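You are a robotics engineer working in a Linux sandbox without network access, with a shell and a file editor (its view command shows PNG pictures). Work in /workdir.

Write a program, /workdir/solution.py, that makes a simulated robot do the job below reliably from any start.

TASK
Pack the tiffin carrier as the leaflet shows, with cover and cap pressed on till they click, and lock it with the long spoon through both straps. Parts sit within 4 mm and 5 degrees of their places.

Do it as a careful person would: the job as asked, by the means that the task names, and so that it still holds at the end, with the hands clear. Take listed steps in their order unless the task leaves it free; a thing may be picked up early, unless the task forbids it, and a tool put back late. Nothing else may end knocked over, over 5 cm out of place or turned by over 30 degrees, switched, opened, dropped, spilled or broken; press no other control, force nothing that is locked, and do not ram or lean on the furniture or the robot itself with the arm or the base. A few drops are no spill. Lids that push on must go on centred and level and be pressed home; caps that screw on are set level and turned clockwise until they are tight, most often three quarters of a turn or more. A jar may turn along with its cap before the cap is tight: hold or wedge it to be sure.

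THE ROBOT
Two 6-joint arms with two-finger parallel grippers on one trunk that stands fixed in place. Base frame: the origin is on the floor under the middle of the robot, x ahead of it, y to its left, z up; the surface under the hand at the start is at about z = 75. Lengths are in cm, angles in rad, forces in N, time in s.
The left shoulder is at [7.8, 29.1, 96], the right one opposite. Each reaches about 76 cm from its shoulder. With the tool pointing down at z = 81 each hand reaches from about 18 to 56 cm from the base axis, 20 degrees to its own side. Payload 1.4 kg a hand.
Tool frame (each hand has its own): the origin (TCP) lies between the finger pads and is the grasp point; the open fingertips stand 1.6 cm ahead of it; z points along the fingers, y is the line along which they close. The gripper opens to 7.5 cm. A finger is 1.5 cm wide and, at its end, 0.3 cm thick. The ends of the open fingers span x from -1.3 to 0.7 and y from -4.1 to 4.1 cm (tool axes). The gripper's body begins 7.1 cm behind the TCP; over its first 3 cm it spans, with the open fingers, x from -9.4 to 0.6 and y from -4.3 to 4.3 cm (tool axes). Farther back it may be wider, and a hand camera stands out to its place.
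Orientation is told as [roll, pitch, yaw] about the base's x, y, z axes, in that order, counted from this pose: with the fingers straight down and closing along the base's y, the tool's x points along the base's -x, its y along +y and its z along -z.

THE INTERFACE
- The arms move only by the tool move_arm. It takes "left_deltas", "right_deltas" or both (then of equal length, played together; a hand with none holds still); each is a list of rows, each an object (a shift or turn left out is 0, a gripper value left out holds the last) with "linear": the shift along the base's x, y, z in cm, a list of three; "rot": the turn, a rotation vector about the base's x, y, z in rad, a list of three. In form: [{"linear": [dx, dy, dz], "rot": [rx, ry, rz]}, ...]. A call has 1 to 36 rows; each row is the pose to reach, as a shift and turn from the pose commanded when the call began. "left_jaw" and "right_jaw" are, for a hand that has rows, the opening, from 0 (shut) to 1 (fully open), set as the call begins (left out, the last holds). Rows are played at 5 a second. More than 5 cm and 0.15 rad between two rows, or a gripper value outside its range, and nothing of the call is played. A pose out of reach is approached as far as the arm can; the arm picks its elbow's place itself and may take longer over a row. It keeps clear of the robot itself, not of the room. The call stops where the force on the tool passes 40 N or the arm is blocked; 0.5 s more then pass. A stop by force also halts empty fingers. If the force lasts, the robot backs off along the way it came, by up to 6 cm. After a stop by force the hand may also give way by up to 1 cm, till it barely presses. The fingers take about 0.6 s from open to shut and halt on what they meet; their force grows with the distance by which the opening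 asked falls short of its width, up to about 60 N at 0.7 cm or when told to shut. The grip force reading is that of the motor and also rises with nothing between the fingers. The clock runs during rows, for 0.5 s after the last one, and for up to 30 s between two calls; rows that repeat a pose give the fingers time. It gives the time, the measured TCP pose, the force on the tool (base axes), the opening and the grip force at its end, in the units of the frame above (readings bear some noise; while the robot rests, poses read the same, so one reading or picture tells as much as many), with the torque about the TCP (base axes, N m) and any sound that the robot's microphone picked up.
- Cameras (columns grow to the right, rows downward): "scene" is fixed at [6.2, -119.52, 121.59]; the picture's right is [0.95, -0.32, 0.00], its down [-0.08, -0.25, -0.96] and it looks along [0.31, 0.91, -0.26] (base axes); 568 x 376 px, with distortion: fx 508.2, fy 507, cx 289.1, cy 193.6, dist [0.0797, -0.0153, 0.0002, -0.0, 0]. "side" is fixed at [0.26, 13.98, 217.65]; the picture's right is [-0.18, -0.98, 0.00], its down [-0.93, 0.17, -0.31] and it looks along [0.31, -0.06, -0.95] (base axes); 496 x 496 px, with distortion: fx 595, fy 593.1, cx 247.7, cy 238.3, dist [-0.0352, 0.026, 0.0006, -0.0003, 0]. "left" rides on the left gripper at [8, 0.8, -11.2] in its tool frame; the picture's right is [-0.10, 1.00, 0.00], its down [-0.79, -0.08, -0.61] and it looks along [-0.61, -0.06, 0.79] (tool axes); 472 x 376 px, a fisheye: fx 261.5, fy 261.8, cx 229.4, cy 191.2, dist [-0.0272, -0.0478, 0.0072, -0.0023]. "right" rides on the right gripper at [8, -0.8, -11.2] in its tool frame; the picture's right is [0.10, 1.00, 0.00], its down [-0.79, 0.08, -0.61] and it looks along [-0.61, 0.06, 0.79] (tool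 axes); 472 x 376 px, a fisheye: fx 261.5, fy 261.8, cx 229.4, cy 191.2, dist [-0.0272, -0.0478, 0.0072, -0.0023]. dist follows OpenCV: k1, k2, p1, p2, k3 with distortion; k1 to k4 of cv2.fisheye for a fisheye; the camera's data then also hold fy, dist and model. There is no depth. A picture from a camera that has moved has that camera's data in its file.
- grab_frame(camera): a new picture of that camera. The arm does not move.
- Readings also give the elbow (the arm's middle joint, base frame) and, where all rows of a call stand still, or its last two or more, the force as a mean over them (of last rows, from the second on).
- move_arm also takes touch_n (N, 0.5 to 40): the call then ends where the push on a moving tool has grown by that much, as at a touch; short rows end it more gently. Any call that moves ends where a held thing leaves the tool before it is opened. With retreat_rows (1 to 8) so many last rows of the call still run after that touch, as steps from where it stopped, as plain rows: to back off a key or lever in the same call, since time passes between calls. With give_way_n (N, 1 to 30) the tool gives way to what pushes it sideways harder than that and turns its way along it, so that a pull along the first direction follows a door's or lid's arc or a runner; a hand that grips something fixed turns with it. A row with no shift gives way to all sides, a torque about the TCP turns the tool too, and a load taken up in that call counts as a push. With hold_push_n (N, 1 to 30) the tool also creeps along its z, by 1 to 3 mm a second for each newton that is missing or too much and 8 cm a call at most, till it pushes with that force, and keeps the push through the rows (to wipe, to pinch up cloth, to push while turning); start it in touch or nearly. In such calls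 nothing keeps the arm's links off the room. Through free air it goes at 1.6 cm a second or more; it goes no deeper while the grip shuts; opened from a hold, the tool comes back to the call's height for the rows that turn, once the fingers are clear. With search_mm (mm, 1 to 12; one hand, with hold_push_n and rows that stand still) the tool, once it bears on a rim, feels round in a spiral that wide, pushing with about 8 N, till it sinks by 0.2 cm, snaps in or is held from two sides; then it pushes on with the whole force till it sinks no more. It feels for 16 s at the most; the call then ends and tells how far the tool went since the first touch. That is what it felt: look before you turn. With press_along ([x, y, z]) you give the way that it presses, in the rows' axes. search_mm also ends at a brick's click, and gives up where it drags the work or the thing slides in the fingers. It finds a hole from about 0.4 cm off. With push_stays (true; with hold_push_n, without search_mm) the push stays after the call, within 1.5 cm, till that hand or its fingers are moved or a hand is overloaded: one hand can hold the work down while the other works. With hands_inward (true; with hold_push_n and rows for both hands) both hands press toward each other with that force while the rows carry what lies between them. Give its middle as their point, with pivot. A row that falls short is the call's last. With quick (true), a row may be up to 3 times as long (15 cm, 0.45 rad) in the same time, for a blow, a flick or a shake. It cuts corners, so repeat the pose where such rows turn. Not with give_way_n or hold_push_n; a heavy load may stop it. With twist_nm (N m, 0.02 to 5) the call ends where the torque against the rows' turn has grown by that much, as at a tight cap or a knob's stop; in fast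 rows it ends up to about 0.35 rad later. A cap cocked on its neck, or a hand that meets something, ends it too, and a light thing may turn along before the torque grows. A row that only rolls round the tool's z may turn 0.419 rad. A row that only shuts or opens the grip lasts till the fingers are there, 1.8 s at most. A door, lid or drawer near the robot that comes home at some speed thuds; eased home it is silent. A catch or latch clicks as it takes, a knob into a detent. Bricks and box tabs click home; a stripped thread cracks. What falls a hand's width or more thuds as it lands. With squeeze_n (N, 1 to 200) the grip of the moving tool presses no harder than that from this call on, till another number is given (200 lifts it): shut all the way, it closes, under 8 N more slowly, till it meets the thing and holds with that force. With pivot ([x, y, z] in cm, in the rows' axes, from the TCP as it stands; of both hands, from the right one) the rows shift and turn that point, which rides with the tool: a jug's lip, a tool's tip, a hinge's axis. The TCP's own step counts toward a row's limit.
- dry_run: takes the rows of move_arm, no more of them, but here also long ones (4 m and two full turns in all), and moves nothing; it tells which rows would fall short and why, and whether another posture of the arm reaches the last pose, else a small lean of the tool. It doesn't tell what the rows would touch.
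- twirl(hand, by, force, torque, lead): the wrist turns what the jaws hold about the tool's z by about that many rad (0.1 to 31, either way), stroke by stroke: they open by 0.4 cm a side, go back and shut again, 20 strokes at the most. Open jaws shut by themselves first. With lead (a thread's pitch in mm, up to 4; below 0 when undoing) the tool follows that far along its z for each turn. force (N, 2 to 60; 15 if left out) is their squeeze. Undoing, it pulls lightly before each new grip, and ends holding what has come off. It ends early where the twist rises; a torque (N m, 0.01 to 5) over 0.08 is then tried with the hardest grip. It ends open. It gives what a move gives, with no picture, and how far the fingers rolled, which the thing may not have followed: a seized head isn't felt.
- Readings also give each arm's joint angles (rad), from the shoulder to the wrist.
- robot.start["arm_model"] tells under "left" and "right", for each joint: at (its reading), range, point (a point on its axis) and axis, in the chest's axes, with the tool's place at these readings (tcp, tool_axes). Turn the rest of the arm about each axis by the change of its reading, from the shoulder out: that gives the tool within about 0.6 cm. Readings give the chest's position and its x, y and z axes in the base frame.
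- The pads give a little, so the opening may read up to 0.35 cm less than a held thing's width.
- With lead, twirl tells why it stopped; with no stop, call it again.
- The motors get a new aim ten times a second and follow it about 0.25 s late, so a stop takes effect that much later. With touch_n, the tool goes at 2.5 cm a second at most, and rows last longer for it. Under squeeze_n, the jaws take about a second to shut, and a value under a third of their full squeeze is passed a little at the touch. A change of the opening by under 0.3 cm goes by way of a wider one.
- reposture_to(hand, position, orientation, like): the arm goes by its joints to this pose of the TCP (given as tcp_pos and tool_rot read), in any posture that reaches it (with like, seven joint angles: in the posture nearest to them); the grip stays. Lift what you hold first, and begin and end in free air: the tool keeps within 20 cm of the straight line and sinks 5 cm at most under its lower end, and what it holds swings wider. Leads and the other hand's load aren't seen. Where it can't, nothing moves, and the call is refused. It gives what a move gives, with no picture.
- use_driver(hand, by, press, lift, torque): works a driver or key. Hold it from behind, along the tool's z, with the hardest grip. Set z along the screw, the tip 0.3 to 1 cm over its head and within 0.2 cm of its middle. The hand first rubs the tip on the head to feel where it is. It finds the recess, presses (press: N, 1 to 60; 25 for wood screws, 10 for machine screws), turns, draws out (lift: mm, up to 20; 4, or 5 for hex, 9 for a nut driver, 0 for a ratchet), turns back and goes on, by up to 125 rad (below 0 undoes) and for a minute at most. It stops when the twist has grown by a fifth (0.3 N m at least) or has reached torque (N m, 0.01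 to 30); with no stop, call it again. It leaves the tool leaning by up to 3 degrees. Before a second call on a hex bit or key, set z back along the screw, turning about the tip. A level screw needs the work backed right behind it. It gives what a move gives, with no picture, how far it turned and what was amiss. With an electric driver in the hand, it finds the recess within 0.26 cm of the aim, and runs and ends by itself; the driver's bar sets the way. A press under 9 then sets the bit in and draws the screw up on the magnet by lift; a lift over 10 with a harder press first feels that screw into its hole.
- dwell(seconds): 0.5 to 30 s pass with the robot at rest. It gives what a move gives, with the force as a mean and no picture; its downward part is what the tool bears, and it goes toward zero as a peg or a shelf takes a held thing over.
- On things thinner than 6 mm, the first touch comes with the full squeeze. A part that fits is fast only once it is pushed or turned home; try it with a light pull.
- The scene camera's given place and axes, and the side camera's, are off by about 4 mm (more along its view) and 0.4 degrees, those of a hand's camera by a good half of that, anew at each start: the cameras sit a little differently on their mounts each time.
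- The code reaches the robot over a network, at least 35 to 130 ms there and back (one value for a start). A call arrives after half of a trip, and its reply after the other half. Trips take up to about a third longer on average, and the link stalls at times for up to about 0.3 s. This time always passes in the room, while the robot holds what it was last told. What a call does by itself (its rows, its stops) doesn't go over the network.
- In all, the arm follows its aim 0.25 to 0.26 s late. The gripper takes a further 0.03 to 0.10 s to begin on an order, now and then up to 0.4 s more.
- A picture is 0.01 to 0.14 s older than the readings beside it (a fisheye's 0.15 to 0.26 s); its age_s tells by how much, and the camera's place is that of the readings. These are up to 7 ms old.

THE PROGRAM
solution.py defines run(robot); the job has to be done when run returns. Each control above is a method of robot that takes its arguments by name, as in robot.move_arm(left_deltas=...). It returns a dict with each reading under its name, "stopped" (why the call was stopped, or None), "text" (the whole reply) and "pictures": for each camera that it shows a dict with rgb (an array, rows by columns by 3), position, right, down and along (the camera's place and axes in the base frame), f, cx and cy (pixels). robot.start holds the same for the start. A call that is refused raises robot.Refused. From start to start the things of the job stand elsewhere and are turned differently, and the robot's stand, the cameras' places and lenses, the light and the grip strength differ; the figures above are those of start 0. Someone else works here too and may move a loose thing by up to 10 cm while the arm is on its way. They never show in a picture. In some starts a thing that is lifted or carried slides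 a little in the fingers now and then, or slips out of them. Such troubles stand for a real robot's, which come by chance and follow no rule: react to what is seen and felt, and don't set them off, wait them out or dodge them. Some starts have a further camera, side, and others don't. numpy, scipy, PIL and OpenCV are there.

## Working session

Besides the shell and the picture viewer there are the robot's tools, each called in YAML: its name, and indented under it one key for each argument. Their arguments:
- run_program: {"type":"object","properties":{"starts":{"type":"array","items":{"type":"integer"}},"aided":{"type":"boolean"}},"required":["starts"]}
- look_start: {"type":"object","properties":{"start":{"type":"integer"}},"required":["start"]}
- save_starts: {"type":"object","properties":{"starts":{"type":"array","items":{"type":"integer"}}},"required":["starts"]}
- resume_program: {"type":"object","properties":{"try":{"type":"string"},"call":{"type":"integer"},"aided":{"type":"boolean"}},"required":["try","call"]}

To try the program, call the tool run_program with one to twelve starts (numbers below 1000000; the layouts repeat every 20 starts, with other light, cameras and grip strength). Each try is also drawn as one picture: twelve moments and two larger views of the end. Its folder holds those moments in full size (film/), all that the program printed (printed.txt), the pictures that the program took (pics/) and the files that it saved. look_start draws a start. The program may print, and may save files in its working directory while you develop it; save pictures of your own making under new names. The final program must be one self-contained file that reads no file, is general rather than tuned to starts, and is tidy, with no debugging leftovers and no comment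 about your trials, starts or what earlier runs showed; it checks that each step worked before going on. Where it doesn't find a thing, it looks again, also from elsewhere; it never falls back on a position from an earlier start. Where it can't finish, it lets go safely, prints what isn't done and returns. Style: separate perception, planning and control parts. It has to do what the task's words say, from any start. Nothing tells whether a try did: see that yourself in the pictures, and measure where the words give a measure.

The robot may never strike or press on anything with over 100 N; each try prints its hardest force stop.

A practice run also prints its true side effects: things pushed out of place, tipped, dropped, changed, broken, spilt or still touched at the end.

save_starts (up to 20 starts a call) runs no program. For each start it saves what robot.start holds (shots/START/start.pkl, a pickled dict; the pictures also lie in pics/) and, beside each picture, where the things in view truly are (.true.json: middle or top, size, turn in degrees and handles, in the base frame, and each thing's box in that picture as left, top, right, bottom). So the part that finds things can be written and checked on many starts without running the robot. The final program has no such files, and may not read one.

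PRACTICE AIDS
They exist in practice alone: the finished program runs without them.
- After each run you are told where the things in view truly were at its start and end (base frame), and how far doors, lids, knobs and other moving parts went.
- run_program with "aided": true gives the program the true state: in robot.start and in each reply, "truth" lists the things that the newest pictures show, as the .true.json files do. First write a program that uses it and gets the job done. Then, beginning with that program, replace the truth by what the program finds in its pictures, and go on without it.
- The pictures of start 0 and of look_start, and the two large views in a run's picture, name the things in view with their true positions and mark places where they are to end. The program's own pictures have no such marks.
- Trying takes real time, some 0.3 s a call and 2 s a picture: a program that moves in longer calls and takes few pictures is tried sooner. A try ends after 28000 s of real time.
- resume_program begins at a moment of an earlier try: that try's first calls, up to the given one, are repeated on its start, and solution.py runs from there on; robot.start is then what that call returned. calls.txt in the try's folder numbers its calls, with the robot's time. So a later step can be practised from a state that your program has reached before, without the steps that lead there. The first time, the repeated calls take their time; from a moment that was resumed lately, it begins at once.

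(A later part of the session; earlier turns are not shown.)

```bash
cd /workdir; cat src/a_geometry.py src/b_shapes.py src/c_models.py
```

```text
import copy
import functools
import itertools
import re

import numpy as np
import cv2
from scipy.spatial import ConvexHull, KDTree
from scipy.spatial.transform import Rotation

# ======================================================================================
# Geometry: poses are 4x4 matrices, twists are (shift, turn) in the pose's own axes.
# ======================================================================================

X, Y, Z = np.eye(3)
TOOL_DOWN = np.diag([-1.0, 1.0, -1.0])


def unit(v):
    return v / (np.linalg.norm(v, axis=-1, keepdims=True) + 1e-12)


def skew(v):
    return np.array([[0, -v[2], v[1]], [v[2], 0, -v[0]], [-v[1], v[0], 0]])


def turn(w):
    angle = float(np.sqrt(np.dot(w, w)))
    if angle < 1e-12:
        return np.eye(3)
    k = skew(np.asarray(w) / angle)
    return np.eye(3) + np.sin(angle) * k + (1 - np.cos(angle)) * k @ k


def turn_of(R):
    v = 0.5 * np.array([R[2, 1] - R[1, 2], R[0, 2] - R[2, 0], R[1, 0] - R[0, 1]])
    sin, cos = float(np.sqrt(v @ v)), 0.5 * (np.trace(R) - 1)
    if cos < -0.9:
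        return Rotation.from_matrix(R).as_rotvec()
    return v if sin < 1e-9 else v * (np.arctan2(sin, cos) / sin)


def pose(position=(0, 0, 0), R=None):
    T = np.eye(4)
    T[:3, 3] = position
    if R is not None:
        T[:3, :3] = R
    return T


def upright(position, yaw):
    return pose(position, turn(Z * yaw))


def inverse(T):
    return pose(-T[:3, :3].T @ T[:3, 3], T[:3, :3].T)


def apply(T, points):
    return np.asarray(points, float) @ T[:3, :3].T + T[:3, 3]


def twisted(T, twist):
    return T @ pose(twist[:3], turn(twist[3:]))


def twist_between(A, B):
    D = inverse(A) @ B
    return np.concatenate([D[:3, 3], turn_of(D[:3, :3])])


def adjoint(T):
    R = T[:3, :3]
    A = np.zeros((6, 6))
    A[:3, :3] = A[3:, 3:] = R
    A[:3, 3:] = skew(T[:3, 3]) @ R
    return A


def shifted(T, shift):
    return pose(T[:3, 3] + shift, T[:3, :3])


def blend(A, B, s):
    w = turn_of(B[:3, :3] @ A[:3, :3].T)
    return pose(A[:3, 3] + s * (B[:3, 3] - A[:3, 3]), turn(s * w) @ A[:3, :3])


def yaw_of(T):
    return float(np.arctan2(T[1, 0], T[0, 0]))


def tilt_of(T):
    return float(np.arccos(np.clip(T[2, 2], -1, 1)))


def wrap(angle, period=2 * np.pi):
    return (angle + period / 2) % period - period / 2


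def tool_axes(yaw, lean=0.0, roll=0.0):
    """Fingers down, then leaning toward the heading 'yaw' about the closing line."""
    return turn(Z * yaw) @ turn(-Y * lean) @ turn(X * roll) @ TOOL_DOWN


def ring(radius, z, count):
    a = (np.arange(count) + 0.5) * (2 * np.pi / count)
    return np.stack([radius * np.cos(a), radius * np.sin(a), np.full(count, float(z))], -1)


def corners(xs, ys, zs):
    return np.array([[x, y, z] for x in xs for y in ys for z in zs], float)


# ======================================================================================
# Perception 1: the shapes of the parts, as solids that hide and as edges that show.
# ======================================================================================

ANY, DARK, ORANGE, GREEN, BLUE, RED, YELLOW, WOOD = range(8)


class Wall:
    """Thin upright tube."""

    def __init__(self, radius, low, high):
        self.radius, self.low, self.high = radius, low, high

    def hides(self, points, eye, margin):
        d = eye - points
        a = (d[:, :2] ** 2).sum(1) + 1e-12
        b = (points[:, :2] * d[:, :2]).sum(1)
        square = b * b - a * ((points[:, :2] ** 2).sum(1) - self.radius ** 2)
        root = np.sqrt(np.maximum(square, 0))
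        hit = np.zeros(len(points), bool)
        for t in ((-b - root) / a, (-b + root) / a):
            z = points[:, 2] + t * d[:, 2]
            hit |= (square > 0) & (t > 0.004) & (t < 1) & (z > self.low) & (z < self.high + 2 * margin)
        return hit


class Disc:
    def __init__(self, radius, z):
        self.radius, self.z = radius, z

    def hides(self, points, eye, margin):
        d = eye - points
        t = (self.z - points[:, 2]) / (d[:, 2] + 1e-12)
        at = points[:, :2] + t[:, None] * d[:, :2]
        return (t > 0.004) & (t < 1) & ((at ** 2).sum(1) < self.radius ** 2)


class Block:
    """Convex solid."""

    def __init__(self, points):
        self.points = np.asarray(points, float)
        self.hull = ConvexHull(self.points)
        self.planes = np.unique(np.round(self.hull.equations, 6), axis=0)

    def hides(self, points, eye, margin):
        start = points @ self.planes[:, :3].T + self.planes[:, 3] - margin
        slope = (eye - points) @ self.planes[:, :3].T + 1e-12
        t = -start / slope
        enter = np.maximum(np.where(slope < 0, t, 0).max(1), 0)
        leave = np.minimum(np.where(slope > 0, t, 1).min(1), 1)
        return enter < leave

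    def edges(self):
        """Each sharp edge with the outward normals of its two faces."""
        hull = self.hull
        for i, simplex in enumerate(hull.simplices):
            for k, j in enumerate(hull.neighbors[i]):
                if j > i and hull.equations[i, :3] @ hull.equations[j, :3] < 0.995:
                    a, b = self.points[np.delete(simplex, k)]
                    yield a, b, hull.equations[i, :3], hull.equations[j, :3]


class Edges:
    """Points on edges, each with its direction, its outward side, colour, weight and group."""

    def __init__(self, points, along, outward, colour=ANY, weight=1.0, group=0):
        n = len(points)
        self.points = points
        self.along = np.broadcast_to(along, (n, 3))
        self.outward = np.broadcast_to(outward, (n, 3))
        self.colour, self.weight, self.group = (np.broadcast_to(v, n) for v in (colour, weight, group))

    def fields(self):
        return self.points, self.along, self.outward, self.colour, self.weight, self.group

    def __getitem__(self, keep):
        return Edges(*(f[keep] for f in self.fields()))

    def __len__(self):
        return len(self.points)

    @staticmethod
    def join(parts):
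        return Edges(*(np.concatenate(f) for f in zip(*(p.fields() for p in parts))))


def spaced(a, b, step, margin=0.12):
    a, b = np.asarray(a, float), np.asarray(b, float)
    length = np.linalg.norm(b - a)
    count = max(1, int(round(length / step)))
    inner = max(length - 2 * margin, 0.2 * length) / length
    s = 0.5 + ((np.arange(count) + 0.5) / count - 0.5) * inner
    return a + s[:, None] * (b - a)


def circle(radius, z, count, side=None, **style):
    """A round edge; with side 'near' or 'far', only the half that faces the eye or not."""
    out = ring(1, 0, count)
    edges = Edges(ring(radius, z, count), np.cross(Z, out), out, **style)
    if side is None:
        return lambda eye: edges
    sign = 1 if side == 'near' else -1
    return lambda eye: edges[sign * (out @ eye - radius) > 0.03 * np.linalg.norm(eye)]


def wire(points, along, radius, **style):
    """Both outlines of a round wire."""
    def seen(eye):
        out = unit(np.cross(along, eye - points))
        return Edges.join([Edges(points + s * radius * out, along, s * out, **style) for s in (1, -1)])
    return seen


def hoop(radius, z, thickness, count, **style):
    return wire(ring(radius, z, count), np.cross(Z, ring(1, 0, count)), thickness, **style)


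def flanks(radius, low, high, count, **style):
    """The two upright outlines of a cylinder."""
    def seen(eye):
        spread = np.arccos(min(1.0, radius / (np.hypot(eye[0], eye[1]) + 1e-9)))
        parts = []
        for a in np.arctan2(eye[1], eye[0]) + np.array([spread, -spread]):
            out = np.array([np.cos(a), np.sin(a), 0])
            points = radius * out + np.linspace(low, high, count)[:, None] * Z
            parts.append(Edges(points, Z, out, **style))
        return Edges.join(parts)[np.full(2 * count, spread > 0.6)]
    return seen


def ellipsoid(centre, radii, count, **style):
    centre, radii = np.asarray(centre, float), np.asarray(radii, float)

    def seen(eye):
        e = (eye - centre) / radii
        u = unit(np.cross(e, X + 0.3 * Y))
        v = unit(np.cross(e, u))
        c = ring(1, 0, count)
        on = e / (e @ e) + np.sqrt(1 - 1 / (e @ e)) * (c[:, :1] * u + c[:, 1:2] * v)
        return Edges(centre + on * radii, unit((c[:, :1] * v - c[:, 1:2] * u) * radii), unit(on / radii), **style)
    return seen


def facets(edges, step, crease=0.4, keep=None, hole=False, weight=1.0, **style):
    """Edges between flat faces: outlines count fully, creases between two lit faces less."""
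    rows = [(p, unit(b - a), n, m) for a, b, n, m in edges for p in spaced(a, b, step)]
    points, along, first, second = (np.array(c) for c in zip(*rows))
    if keep is not None:
        chosen = keep(points)
        points, along, first, second = points[chosen], along[chosen], first[chosen], second[chosen]

    def seen(eye):
        ray = unit(eye - points)
        f, g = (ray * first).sum(1), (ray * second).sum(1)
        outline, fold = f * g < 0, np.minimum(f, g) > (0.3 if hole else 0.35)
        weights = weight * np.where(outline, 1.0, crease)
        return Edges(points, along, first + second, weight=weights, **style)[outline | (fold & (crease > 0))]
    return seen


def hole_edges(points, axis):
    """The two mouths of a square hole that runs along an axis."""
    for a, b, n, m in Block(points).edges():
        if abs(unit(b - a) @ axis) < 0.5:
            yield (a, b, n, -m) if abs(n @ axis) > 0.5 else (a, b, -n, m)


class Patch:
    """Points of one colour: log red/green, log green/blue and log light against white, each with its spread."""

    def __init__(self, points, shade, normals=Z):
        self.points, self.normals = points, np.broadcast_to(normals, points.shape)
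        self.mean, self.spread = np.array(shade, np.float32)

    def likeness(self, tones):
        return 1 / (1 + np.square((tones - self.mean) / self.spread).sum(-1) ** 2)


class Shape:
    """Outlines to fit, solids that hide, patches to recognise it by, and a flat sketch to search with."""

    def __init__(self, outlines, solids, patches=(), sketch=()):
        self.outlines, self.solids, self.patches, self.sketch = outlines, solids, patches, sketch

    def hides(self, points, eye, margin=-0.02):
        hidden = np.zeros(len(points), bool)
        for solid in self.solids:
            hidden |= solid.hides(points, eye, margin)
        return hidden

    def edges(self, eye):
        edges = Edges.join([outline(eye) for outline in self.outlines])
        return edges[~self.hides(edges.points, eye)]


# Each part's origin is the middle of its underside, with x through its ears or straps.
TINS, BOARDS = ('dal', 'rice', 'bread'), ('board1', 'board2')
BODY, EARS, REST = range(3)
TABLE, BOARD, BOARD_HALF = 75.0, 0.8, np.array([16, 11.5])
TIN_RADIUS, TIN_HEIGHT, TIN_EARS = 4.77, 4.0, (2.83, 3.41)
LID_RADIUS, LID_EARS, LID_BAR = 4.8, (0.3, 0.7), 3.55
PLATE_RADIUS, PLATE, STRAP_FACES, STRAP_HALF, STRAP_TOP, SLOT = 5.0, 0.3, (5.49, 5.76), 0.86, 15.22, (13.42, 14.04)
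COVER_RADIUS, COVER_HEIGHT, KNOB_RADIUS, KNOB_TOP = 4.45, 0.41, 0.88, 1.4
CAP_RADIUS, CAP_HEIGHT, POT_RADIUS, POT_HEIGHT, RING_TOP = 2.1, 1.0, 1.8, 2.6, 0.95
SPOON_REST, SPOON_TIP, BOWL, BOWL_RADII = 2.12, -8.95, np.array([6.8, 0, -0.15]), np.array([2.15, 1.5, 0.35])
SPOON_LYING = pose(Z * 0.335, turn(Y * -0.024))

SHADES = {'dal': [(0.22, 0.85, -0.15), (0.14, 0.45, 0.6)], 'cream': [(0.01, 0.05, 0.03), (0.1, 0.11, 0.5)],
          'orange': [(0.52, 0.6, 0.05), (0.18, 0.32, 0.6)], 'knob': [(-0.38, 0.25, -0.45), (0.28, 0.22, 0.6)],
          'pickle': [(0.52, 0.22, -0.5), (0.36, 0.28, 0.7)], 'steel': [(0.01, 0.02, -0.15), (0.14, 0.16, 0.9)],
          'blue': [(-0.26, -0.36, -0.2), (0.18, 0.18, 0.7)], 'wood': [(0.17, 0.28, -0.1), (0.1, 0.12, 0.6)],
          'green': [(-0.17, 0.3, -0.85), (0.2, 0.28, 0.65)], 'yellow': [(0.12, 0.52, -0.33), (0.16, 0.36, 0.6)],
          'red': [(0.5, 0.22, -0.62), (0.33, 0.3, 0.65)]}


def dots(inner, outer, z):
    return np.vstack([ring(radius, z, 7 + 2 * i) for i, radius in enumerate(np.linspace(inner, outer, 3))])


def round_sketch(radius, z, count=24):
    return ring(radius, z, count), ring(1, 0, count)


def ears(low, high):
    outlines, solids = [], []
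    for s in (1, -1):
        def box(x0, x1, y0, y1):
            return corners((s * x0, s * x1), (y0, y1), (low, high))
        style = dict(weight=0.7, group=EARS)
        outlines += [facets(Block(box(4.5, 6.17, -1.3, 1.3)).edges(), 0.22, keep=lambda p: np.abs(p[:, 0]) > 4.9, **style),
                     facets(hole_edges(box(5.35, 5.88, -1, 1), Z), 0.22, crease=1.0, hole=True, **style)]
        solids += [Block(box(*span)) for span in ((4.6, 5.35, -1.3, 1.3), (5.88, 6.17, -1.3, 1.3),
                                                  (4.7, 6.17, 1, 1.3), (4.7, 6.17, -1.3, -1))]
    return outlines, solids


def tin_shape(colour, shade, filling):
    outlines, solids = ears(*TIN_EARS)
    outlines += [hoop(4.66, TIN_HEIGHT - 0.13, 0.14, 64, colour=DARK),
                 circle(TIN_RADIUS, 0.22, 56, 'near', colour=colour, weight=0.6, group=REST),
                 flanks(TIN_RADIUS, 0.5, 2.6, 5, colour=colour, weight=0.6, group=REST)]
    solids += [Wall(TIN_RADIUS - 0.12, 0.2, TIN_HEIGHT - 0.28), Disc(TIN_RADIUS - 0.15, 0.2)]
    wall = Patch(np.vstack([ring(TIN_RADIUS, z, 28) for z in (0.9, 1.9)]), SHADES[shade], np.tile(ring(1, 0, 28), (2, 1)))
    return Shape(outlines, solids, filling + [wall], round_sketch(4.66, TIN_HEIGHT - 0.13))


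def lid_shape():
    outlines, solids = ears(*LID_EARS)
    rim = circle(LID_RADIUS, 0.45, 80, colour=BLUE)(Z)
    rim = rim[np.abs(rim.points[:, 1]) > 1.5]
    outlines += [lambda eye: rim, wire(spaced((0, -1.3, LID_BAR), (0, 1.3, LID_BAR), 0.3), Y, 0.32, group=EARS)]
    outlines += [wire(spaced((0, y, 1.5), (0, y, 2.4), 0.3), Z, 0.32, weight=0.4, group=REST) for y in (2.1, -2.1)]
    solids += [Disc(LID_RADIUS - 0.05, 0.45), Disc(3.2, 0.85),
               Block(corners((-0.24, 0.24), (-2.2, 2.2), (LID_BAR - 0.24, LID_BAR + 0.24)))]
    return Shape(outlines, solids, [Patch(dots(2.6, 4.1, 0.9), SHADES['blue'])], round_sketch(LID_RADIUS, 0.45))


def frame_shape():
    top = circle(PLATE_RADIUS, PLATE, 72)(Z)
    top = top[np.abs(top.points[:, 1]) > 1.0]
    outlines = [lambda eye: top, circle(PLATE_RADIUS, 0, 72, 'near', weight=0.5)]
    solids = [Disc(PLATE_RADIUS - 0.05, PLATE)]
    for s in (1, -1):
        xs, ys = s * np.array(STRAP_FACES), (-STRAP_HALF, STRAP_HALF)
        tip = corners(xs, (-0.39, 0.39), (STRAP_TOP,))
        whole = Block(np.vstack([corners(xs, ys, (0, 14.45)), tip]))
        outlines += [facets(whole.edges(), 0.55, keep=lambda p: (p[:, 2] > 0.4) & (p[:, 2] < 13), group=REST),
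                     facets(whole.edges(), 0.22, keep=lambda p: p[:, 2] >= 13, group=EARS),
                     facets(hole_edges(corners(xs, (-0.52, 0.52), SLOT), X), 0.22, crease=0.7, hole=True, group=EARS)]
        solids += [Block(corners(xs, ys, (0, SLOT[0]))), Block(np.vstack([corners(xs, ys, (SLOT[1], 14.45)), tip]))]
        solids += [Block(corners(xs, (t * 0.52, t * STRAP_HALF), (13, 14.3))) for t in (1, -1)]
    return Shape(outlines, solids, [Patch(dots(1, 4, PLATE), SHADES['steel'])], round_sketch(PLATE_RADIUS, PLATE))


def can(radius, low, high, count, **style):
    return [circle(radius, high, count, 'far', **style), circle(radius, low, count, 'near', **style),
            flanks(radius, low + 0.25, high - 0.25, 3, **style)]


def cover_shape():
    outlines = can(KNOB_RADIUS, COVER_HEIGHT, KNOB_TOP, 24, colour=GREEN) + [circle(COVER_RADIUS, COVER_HEIGHT, 64, group=REST)]
    solids = [Disc(COVER_RADIUS - 0.05, COVER_HEIGHT - 0.02), Wall(KNOB_RADIUS - 0.05, 0, KNOB_TOP), Disc(KNOB_RADIUS - 0.05, KNOB_TOP - 0.02)]
    patches = [Patch(dots(0.1, 0.5, KNOB_TOP), SHADES['knob']), Patch(dots(2.2, 3.7, COVER_HEIGHT), SHADES['cream'])]
    return Shape(outlines, solids, patches, round_sketch(COVER_RADIUS, COVER_HEIGHT))


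def cap_shape():
    outlines = can(CAP_RADIUS, 0, CAP_HEIGHT, 48, colour=ORANGE)
    outlines.append(circle(CAP_RADIUS, CAP_HEIGHT, 48, 'near', weight=0.4, group=REST))
    solids = [Wall(CAP_RADIUS - 0.05, 0, CAP_HEIGHT), Disc(CAP_RADIUS - 0.05, CAP_HEIGHT - 0.02)]
    return Shape(outlines, solids, [Patch(dots(0.4, 1.6, CAP_HEIGHT), SHADES['orange'])], round_sketch(CAP_RADIUS, 0.6))


def pot_shape():
    outlines = can(POT_RADIUS, 0, POT_HEIGHT, 36, weight=0.5, group=REST) + [circle(1.62, POT_HEIGHT, 44, colour=RED)]
    solids = [Wall(POT_RADIUS - 0.05, 0, POT_HEIGHT - 0.1), Disc(1.6, 2.0)]
    return Shape(outlines, solids, [Patch(dots(0.3, 1.1, POT_HEIGHT), SHADES['pickle'])], round_sketch(1.62, POT_HEIGHT))


def spoon_shape():
    zs = (-0.125, 0.125)
    stem = Block(np.vstack([corners((-8.1, 4.8), (-0.4, 0.4), zs), corners((SPOON_TIP,), (-0.15, 0.15), zs)]))
    outlines = [facets(stem.edges(), 0.45, keep=lambda p: (p[:, 0] < 4.4) & (p[:, 0] > -8.1)),
                facets(stem.edges(), 0.2, keep=lambda p: p[:, 0] <= -8.1, group=EARS),
                ellipsoid(BOWL, BOWL_RADII, 36, group=REST)]
    bowl = Block(np.vstack([ring(0.93, 0, 12), Z * 0.9, -Z * 0.9]) * BOWL_RADII + BOWL)
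    patch = Patch(np.vstack([spaced((-8, 0, 0.15), (4, 0, 0.15), 1.0), ring(0.7, 0.35, 10) + BOWL]), SHADES['steel'])
    sides = np.vstack([spaced((-8.4, y, 0), (4.4, y, 0), 1.4) for y in (0.4, -0.4)])
    sketch = (np.vstack([sides, ring(1, 0, 14) * BOWL_RADII + BOWL]),
              np.vstack([np.tile(Y, (len(sides), 1)), unit(ring(1, 0, 14) / BOWL_RADII)]))
    return Shape(outlines, [stem, bowl], [patch], sketch)


def board_shape():
    (a, b), top = BOARD_HALF, BOARD
    slab = Block(corners((-a, a), (-b, b), (0, top)))
    patch = Patch(corners(np.linspace(1 - a, a - 1, 6), np.linspace(1 - b, b - 1, 5), (top,)), SHADES['wood'])
    long = np.vstack([spaced((-a, y, top), (a, y, top), 3.5) for y in (b, -b)])
    short = np.vstack([spaced((x, -b, top), (x, b, top), 3.5) for x in (a, -a)])
    sketch = np.vstack([long, short]), np.vstack([np.tile(Y, (len(long), 1)), np.tile(X, (len(short), 1))])
    return Shape([facets(slab.edges(), 1.0, crease=0, colour=WOOD)], [slab], [patch], sketch)


SHAPES = {'frame': frame_shape(), 'lid': lid_shape(), 'cover': cover_shape(), 'cap': cap_shape(), 'pot': pot_shape(),
          'dal': tin_shape(GREEN, 'green', [Patch(dots(1, 3, 2.1), SHADES['dal'])]),
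          'rice': tin_shape(YELLOW, 'yellow', [Patch(dots(1, 3.3, 2.1), SHADES['cream'])]),
          'bread': tin_shape(RED, 'red', [Patch(dots(0.4, 1.4, 0.4), SHADES['steel'])]),
          'spoon': spoon_shape(), 'board1': board_shape(), 'board2': board_shape()}
RADII = {'frame': PLATE_RADIUS, 'lid': LID_RADIUS, 'cover': COVER_RADIUS, 'cap': CAP_RADIUS, 'pot': POT_RADIUS,
         'spoon': BOWL_RADII[1], **{tin: TIN_RADIUS for tin in TINS}}
ROUND, EARED, PRESSED = ('cover', 'cap', 'pot'), TINS + ('lid',), ('cover', 'cap')
ORDER = ('dal', 'cover', 'rice', 'bread', 'pot', 'cap', 'lid', 'spoon')
SEATS = {'cover': ('dal', (0, 0, 2.3)), 'pot': ('bread', (0, 0, 0.4)), 'cap': ('pot', (0, 0, 1.9)), 'spoon': ('frame', (1.47, 0, sum(SLOT) / 2)),
         **{name: ('frame', (0, 0, 0.4 + level * TIN_HEIGHT)) for level, name in enumerate(EARED)}}


def seat_height(name):
    """How high over the frame's underside a part belongs."""
    return 0.0 if name == 'frame' else seat_height(SEATS[name][0]) + SEATS[name][1][2]


def hand_solids(opening):
    """The gripper in its own axes: both fingers first, then the rail, the motor, the camera's rod and the camera."""
    return gripper_at(round(opening * 10) / 10)


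@functools.lru_cache(None)
def gripper_at(opening):
    solids = []
    for s in (1, -1):
        def level(x, thickness, z):
            return corners((x, 0.7), (s * opening / 2, s * (opening / 2 + thickness)), (z,))
        solids += [Block(np.vstack([level(-0.5, 0.3, 1.6), level(-2.9, 0.9, -1.0)])),
                   Block(np.vstack([level(-2.9, 0.9, -1.0), level(-5.2, 1.8, -3.3), level(-9.4, 2.7, -5.4), level(-9.4, 2.7, -6.4)]))]
    return solids + [Block(corners((-9.5, 0.7), (-4.3, 4.3), (-8.9, -5.6))), Block(corners((-9, -1.6), (-2.9, 2.9), (-11, -8.9))),
                     Block(corners((-7.3, -1.5), (-2.9, 2.9), (-26, -11))), Block(corners((-1.6, 6.5), (-1.2, 1.2), (-12.2, -10.8))),
                     Block(corners((6.2, 9.8), (-2.2, 2.2), (-12.9, -9.5)))]
```

```bash
cd /workdir; cat src/d_fit.py src/e_kinematics.py
```

```text
# ======================================================================================
# Perception 2: pictures, and fitting a shape's edges to a picture.
# ======================================================================================

def colour_levels(rgb):
    """How much each pixel is of each named colour; axis -1 follows ANY, DARK, ORANGE and so on."""
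    log = np.log(np.maximum(rgb, 0) + 12.0)
    r, g, b = log[..., 0], log[..., 1], log[..., 2]
    return np.stack([0 * r, -(r + g) / 2, r - 0.6 * g - 0.4 * b, g - r, b - r, r - g, 1.6 * g - 0.6 * r - b, r - b], -1)


class Picture:
    def __init__(self, camera, data):
        self.camera = camera
        self.raw = np.asarray(data['rgb'], np.float32)
        self.rgb = cv2.GaussianBlur(self.raw, (0, 0), 0.55)
        self.smooth = cv2.GaussianBlur(self.raw, (0, 0), 1.0)
        self.focal = np.array([data['f'], data.get('fy', data['f'])], float)
        self.centre = np.array([data['cx'], data['cy']], float)
        self.dist = np.concatenate([np.asarray(data.get('dist', []), float), np.zeros(5)])
        self.fisheye = data.get('model') == 'fisheye'
        u, _, v = np.linalg.svd(np.array([data['right'], data['down'], data['along']], float).T)
        self.given = pose(data['position'], u @ v)
        grain = np.linalg.norm(self.rgb[:, 2:] - self.rgb[:, :-2], axis=-1)[self.rgb[:, 1:-1].min(-1) > 40]
        self.noise = max(0.4, 0.3 * float(np.percentile(grain, 35))) if grain.size else 1.0
        logs = np.log(self.rgb[:230:3, ::3].reshape(-1, 3) + 12)
        pale = (np.ptp(logs, axis=1) < 0.3) & (logs.mean(1) > np.log(102)) & (logs.max(1) < np.log(262))
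        self.white = np.median(logs[pale], 0) if pale.sum() > 200 else np.full(3, np.log(165), np.float32)

    def project(self, points):
        x, y, z = points[..., 0], points[..., 1], points[..., 2]
        k = self.dist
        if self.fisheye:
            r = np.hypot(x, y) + 1e-9
            angle = np.minimum(np.arctan2(r, z), 1.25)
            t = angle * angle
            scale = angle * (1 + t * (k[0] + t * (k[1] + t * (k[2] + t * k[3])))) / r
            a, b = x * scale, y * scale
        else:
            z = np.maximum(z, 1e-3)
            a, b = np.clip(x / z, -1.2, 1.2), np.clip(y / z, -1.2, 1.2)
            t = a * a + b * b
            scale = 1 + t * (k[0] + t * (k[1] + t * k[4]))
            a, b = (a * scale + 2 * k[2] * a * b + k[3] * (t + 2 * a * a),
                    b * scale + k[2] * (t + 2 * b * b) + 2 * k[3] * a * b)
        return np.stack([a, b], -1) * self.focal + self.centre

    def holds(self, pixels, margin=4):
        height, width = self.rgb.shape[:2]
        inside = (pixels > margin).all(-1) & (pixels[..., 0] < width - 1 - margin) & (pixels[..., 1] < height - 1 - margin)
        if self.fisheye:
            inside &= np.linalg.norm((pixels - self.centre) / self.focal, axis=-1) < 0.915 - margin / self.focal[0]
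        return inside

    def sample(self, pixels, image=None):
        image = self.rgb if image is None else image
        flat = np.ascontiguousarray(pixels.reshape(pixels.shape[0], -1, 2), np.float32)
        values = cv2.remap(image, flat, None, cv2.INTER_CUBIC, borderMode=cv2.BORDER_REPLICATE)
        return values.reshape(pixels.shape[:-1] + image.shape[2:])

    def tones(self, rgb):
        log = np.log(np.maximum(rgb, 0) + 12) - self.white
        return np.stack([log[..., 0] - log[..., 1], log[..., 1] - log[..., 2], log.max(-1)], -1)

    def likeness(self, shape, relative, hidden):
        """How well the colours agree with the shape's, in its least agreeing patch that is in sight."""
        eye, likeness = inverse(relative)[:3, 3], 1.0
        for patch in shape.patches:
            at = apply(relative, patch.points)
            pixels = self.project(at)
            seen = (unit(eye - patch.points) * patch.normals).sum(1) > 0.45
            seen &= self.holds(pixels) & ~shape.hides(patch.points, eye) & ~hidden(at)
            if seen.sum() >= 6:
                likeness = min(likeness, float(patch.likeness(self.tones(self.sample(pixels[seen][None]))).mean()))
        return likeness


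class Scan:
    """The edges that a picture shows across each edge point of a shape, within some pixels (coarser ones close by)."""
    STEP, KEPT, CLUTTER, FINEST = 0.5, 5, 0.12, 17.0

    def __init__(self, picture, edges, relative, reach):
        at = apply(relative, edges.points)
        pixels = picture.project(at)
        slope = np.stack([(picture.project(at + 0.01 * axis) - pixels) / 0.01 for axis in relative[:3, :3].T], -1)
        tangent = np.einsum('nij,nj->ni', slope, edges.along)
        scale = np.linalg.norm(slope, axis=(1, 2)) / np.sqrt(2)
        usable = picture.holds(pixels) & (np.linalg.norm(tangent, axis=1) > 0.22 * scale)
        self.edges, self.pixels, slope = edges[usable], pixels[usable], slope[usable]
        self.count = len(self.edges)
        if self.count < 6:
            self.count = 0
            return
        tangent = unit(tangent[usable])
        normal = tangent[:, ::-1] * (1, -1)
        pull = np.einsum('nij,ni->nj', slope, normal)
        side = np.where((pull * self.edges.outward).sum(1) < 0, -1.0, 1.0)[:, None]
        coarse = np.maximum(scale[usable] / self.FINEST, 1)[:, None]
        self.normal, pull = normal * side * coarse, pull * side / coarse
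        self.jacobian = np.hstack([pull, np.cross(self.edges.points, pull)])
        self.weight = self.edges.weight * min(1.0, float(np.median(scale[usable])) / 9.0)
        self._find(picture, tangent, reach)

    def _find(self, picture, tangent, reach):
        offsets = np.arange(-reach - 2.5, reach + 2.6, self.STEP)
        lines = self.pixels[:, None] + offsets[None, :, None] * self.normal[:, None]
        profile = sum(picture.sample(lines + t * tangent[:, None]) for t in (-1.3, 0, 1.3)) / 3
        size = np.linalg.norm(profile[:, 5:-3] - profile[:, 3:-5], axis=-1)
        levels = np.take_along_axis(colour_levels(profile), self.edges.colour[:, None, None], -1)[..., 0]
        drop = levels[:, 1:-7] - levels[:, 7:-1]
        fitting = np.where(self.edges.colour[:, None] == ANY, 1.0, np.clip(drop / 0.12, 0, 1))
        left, middle, right = size[:, :-2], size[:, 1:-1], size[:, 2:]
        ratio = (middle / (2.2 * picture.noise)) ** 3
        contrast = middle / (profile[:, 5:-5].mean(-1) + 25)
        strength = ratio / (1 + ratio) * contrast / (contrast + 0.05) * fitting[:, 1:-1]
        strength = np.where((middle >= left) & (middle > right), strength, 0)
        place = offsets[5:-5] + self.STEP * 0.5 * (left - right) / np.minimum(left - 2 * middle + right, -1e-6)
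        best = np.argsort(-strength, axis=1)[:, :max(self.KEPT, int(reach * 0.6))]
        self.strength = np.take_along_axis(strength, best, 1)
        self.place = np.where(self.strength > 0, np.take_along_axis(place, best, 1), 99.0)

    def match(self, shifts, width):
        """For shifts (..., points): the support that each found edge gives each point."""
        return self.strength * np.exp(-0.5 * ((shifts[..., None] - self.place) / width) ** 2)

    def score(self, support):
        return (np.log1p(support.sum(-1) / self.CLUTTER) * self.weight).sum(-1)

    def climb(self, twists, mean, stiffness, widths):
        """Moves each trial twist uphill; returns the twists, their scores and their information."""
        for width in widths:
            support = self.match(twists @ self.jacobian.T, width)
            total = support.sum(-1)
            target = (support * self.place).sum(-1) / (total + 1e-12)
            trust = TRUST * self.weight * total / (total + self.CLUTTER) / width ** 2
            information = (self.jacobian.T * trust[:, None]) @ self.jacobian
            force = (trust * target) @ self.jacobian + stiffness @ mean
            twists = np.linalg.solve(information + stiffness, force[..., None])[..., 0]
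        off = twists - mean
        scores = TRUST * self.score(self.match(twists @ self.jacobian.T, widths[-1])) - 0.5 * ((off @ stiffness) * off).sum(1)
        return twists, scores, information

    def promising(self, mean, spread, reach, rng, count):
        """The best of many twists drawn from the prior."""
        draws = rng.standard_normal((2500, 6)) * rng.uniform(0.4, 1.3, (2500, 1))
        twists = mean + draws @ np.linalg.cholesky(spread + 1e-12 * np.eye(6)).T
        grid = np.arange(-reach - 4, reach + 4.1, self.STEP)
        table = np.log1p(self.match(grid[:, None] + np.zeros(self.count), 1.0 + reach / 16).sum(-1) / self.CLUTTER) * self.weight
        index = np.clip(np.rint((twists @ self.jacobian.T - grid[0]) / self.STEP), 0, len(grid) - 1).astype(int)
        scores = TRUST * table[index, np.arange(self.count)].sum(1) - 0.25 * (draws ** 2).sum(1)
        return np.vstack([mean, twists[np.argsort(-scores)[:count]]])


TRUST = 0.5


class Fit:
    """A shape's pose in a camera's axes, what the picture tells of it, and how well its edges agree."""

    def __init__(self, relative, information, scan, twist, score):
        self.relative, self.information, self.scan, self.score = relative, information, scan, score
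        self.hits = np.minimum(scan.match(scan.jacobian @ twist, 0.75).max(-1) / 0.55, 1)
        self.count = scan.count

    def share(self, group=None):
        chosen = np.ones(self.count, bool) if group is None else self.scan.edges.group == group
        weight = self.scan.edges.weight[chosen]
        return float((self.hits[chosen] * weight).sum() / (weight.sum() + 2.0))


def fit_shape(picture, shape, expected, spread, hidden=None):
    """Finds the shape near its expected pose; spread is the covariance of a twist of that pose."""
    def scan_at(relative, reach):
        edges = shape.edges(inverse(relative)[:3, 3])
        if hidden is not None:
            edges = edges[~hidden(apply(relative, edges.points))]
        return Scan(picture, edges, relative, reach)

    stiffness = np.linalg.inv(spread + 1e-10 * np.eye(6))
    scan = scan_at(expected, 3)
    if not scan.count:
        return None
    sway = np.sqrt(((scan.jacobian @ spread) * scan.jacobian).sum(1))
    reach = int(np.clip(2.8 * np.percentile(sway, 85) + 2, 3, 26))
    rng = np.random.default_rng(0)
    relative = expected
    for reach, count in ([(reach, 24), (6, 8)] if reach > 8 else [(reach, 12)]) + [(3, 0)]:
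        scan = scan_at(relative, reach)
        if not scan.count:
            return None
        mean = twist_between(relative, expected)
        if count == 0:
            trials, widths = np.zeros((1, 6)), (0.8, 0.6, 0.5, 0.5, 0.5)
        elif relative is expected:
            trials, widths = scan.promising(mean, spread, reach, rng, count), (2.2, 1.8, 1.4, 1.1, 0.9, 0.7, 0.7)[reach < 6:]
        else:
            near = np.linalg.inv(stiffness + scan.jacobian.T @ scan.jacobian / (scan.count * 1.5))
            trials, widths = scan.promising(np.zeros(6), near, reach, rng, count), (1.4, 1.1, 0.9, 0.7, 0.7)
        twists, scores, information = scan.climb(trials, mean, stiffness, widths)
        best = int(np.argmax(scores))
        relative = twisted(relative, twists[best])
    return Fit(relative, information[best], scan, twists[best], float(scores[best]))


# ======================================================================================
# The arm's joints: heading, three pitches, the wrist's swing and its roll.
# ======================================================================================

def about(axis, angles):
    """Turns about the x, y or z axis (0, 1, 2) for an array of angles."""
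    i, j = (axis + 1) % 3, (axis + 2) % 3
    R = np.zeros(np.shape(angles) + (3, 3))
    R[..., axis, axis] = 1
    R[..., i, i] = R[..., j, j] = np.cos(angles)
    R[..., j, i] = np.sin(angles)
    R[..., i, j] = -R[..., j, i]
    return R


class Kinematics:
    AXES = (2, 1, 1, 1, 0, 2)
    LINK_MASSES = (0.0, 1.5, 1.0, 0.45, 0.4, 0.7)

    def __init__(self, start, hand):
        model, chest = start['arm_model'][hand], np.array(start['chest position'], float)
        used = [i for i, axis in enumerate(model['axis']) if np.linalg.norm(axis) > 0.5]
        points, axes = np.array(model['point'])[used] + chest, unit(np.array(model['axis'])[used])
        tool = pose(np.array(model['tcp']) + chest, Rotation.from_matrix(np.array(model['tool_axes']).T).as_matrix())
        wrist = points[5] + axes[5] * ((points[4] - points[5]) @ axes[5])
        self.base = np.array([points[0, 0], points[0, 1], points[1, 2]])
        self.links = [np.linalg.norm(points[1] - self.base) * X]
        self.links += [np.linalg.norm(b - a) * Z for a, b in ((points[1], points[2]), (points[2], points[3]), (points[3], wrist))]
        self.links += [0 * Z, -apply(inverse(tool), wrist) * (1, 0, 1)]
        joints = self.solve(tool)
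        sense = np.sign((self.chain(joints)[2] * axes).sum(1))
        spare = np.array(model['range'])[used] - np.array(model['at'])[used, None]
        self.limits = np.sort(joints[:, None] + sense[:, None] * spare, axis=1)

    def chain(self, joints):
        """The tool's pose, and the place and axis of each joint."""
        joints = np.asarray(joints, float)
        R, at = np.eye(3), self.base + np.zeros(joints.shape[:-1] + (3,))
        points, axes = [], []
        for i, axis in enumerate(self.AXES):
            R = R @ about(axis, joints[..., i])
            points.append(at)
            axes.append(R[..., axis])
            at = at + R @ self.links[i]
        tool = np.zeros(joints.shape[:-1] + (4, 4))
        tool[..., :3, :3], tool[..., :3, 3], tool[..., 3, 3] = R, at, 1
        return tool, np.stack(points, -2), np.stack(axes, -2)

    def tool(self, joints):
        return self.chain(joints)[0]

    def solve(self, tool):
        """The joints for tool poses; out of reach the elbow's angle is below zero."""
        R = tool[..., :3, :3]
        wrist = tool[..., :3, 3] - R @ self.links[5] - self.base
        heading = np.arctan2(wrist[..., 1], wrist[..., 0])
        M = about(2, -heading) @ R
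        pitch = np.arctan2(M[..., 0, 2], M[..., 2, 2]) % (2 * np.pi)
        upper, fore, short = (self.links[i][2] for i in (1, 2, 3))
        out = np.hypot(wrist[..., 0], wrist[..., 1]) - self.links[0][0] - short * np.sin(pitch)
        up = wrist[..., 2] - short * np.cos(pitch)
        cos = (out ** 2 + up ** 2 - upper ** 2 - fore ** 2) / (2 * upper * fore)
        elbow = np.where(cos > 1, 1 - cos, np.arccos(np.clip(cos, -1, 1)))
        shoulder = np.arctan2(out, up) - np.arctan2(fore * np.sin(elbow), upper + fore * np.cos(elbow))
        return np.stack([heading, shoulder, elbow, pitch - shoulder - elbow,
                         -np.arcsin(np.clip(M[..., 1, 2], -1, 1)), np.arctan2(M[..., 1, 0], M[..., 1, 1])], -1)

    def room(self, joints):
        """How far the nearest joint is from its limit; a nearly straight elbow counts as one."""
        spare = np.minimum(joints - self.limits[:, 0], self.limits[:, 1] - joints).min(-1)
        return np.minimum(spare, 0.6 * (joints[..., 2] - 0.25))

    def body_gap(self, tools):
        """How far the camera and the ends of the gripper's rail stay from the shoulder and from the platform under it."""
        gaps = []
        for point, radius in (((8, 0, -11.2), 2.7), ((0, 5.7, -6), 1.5), ((0, -5.7, -6), 1.5)):
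            x, y, z = np.moveaxis(tools[..., :3, :3] @ point + tools[..., :3, 3], -1, 0)
            shoulder = np.maximum(np.hypot(x - self.base[0], y - self.base[1]) - 7, z - self.base[2] - 8)
            platform = np.maximum(x - self.base[0] - 10.6 - np.clip(20 - np.abs(y), 0, 4), z - self.base[2] + 11.3)
            gaps.append(np.minimum(shoulder, platform) - radius)
        return np.min(gaps, 0)

    def jacobian(self, joints):
        """The tool's twist for each joint."""
        tool, points, axes = self.chain(joints)
        R = tool[:3, :3]
        return np.vstack([(np.cross(axes, tool[:3, 3] - points) @ R).T, (axes @ R).T])

    def weight_torques(self, joints, load):
        """Roughly what the links and a load (kg) at the tool put on each joint, in N m."""
        tool, points, axes = self.chain(joints)
        centres = np.vstack([(points[:5] + points[1:]) / 2, apply(tool, (-4.2, 0, -9.5)), tool[:3, 3]])
        masses = np.append(self.LINK_MASSES, load)
        return np.array([-0.0981 * axes[j] @ np.cross(masses[j:] @ (centres[j:] - points[j]), Z) for j in range(6)])
```

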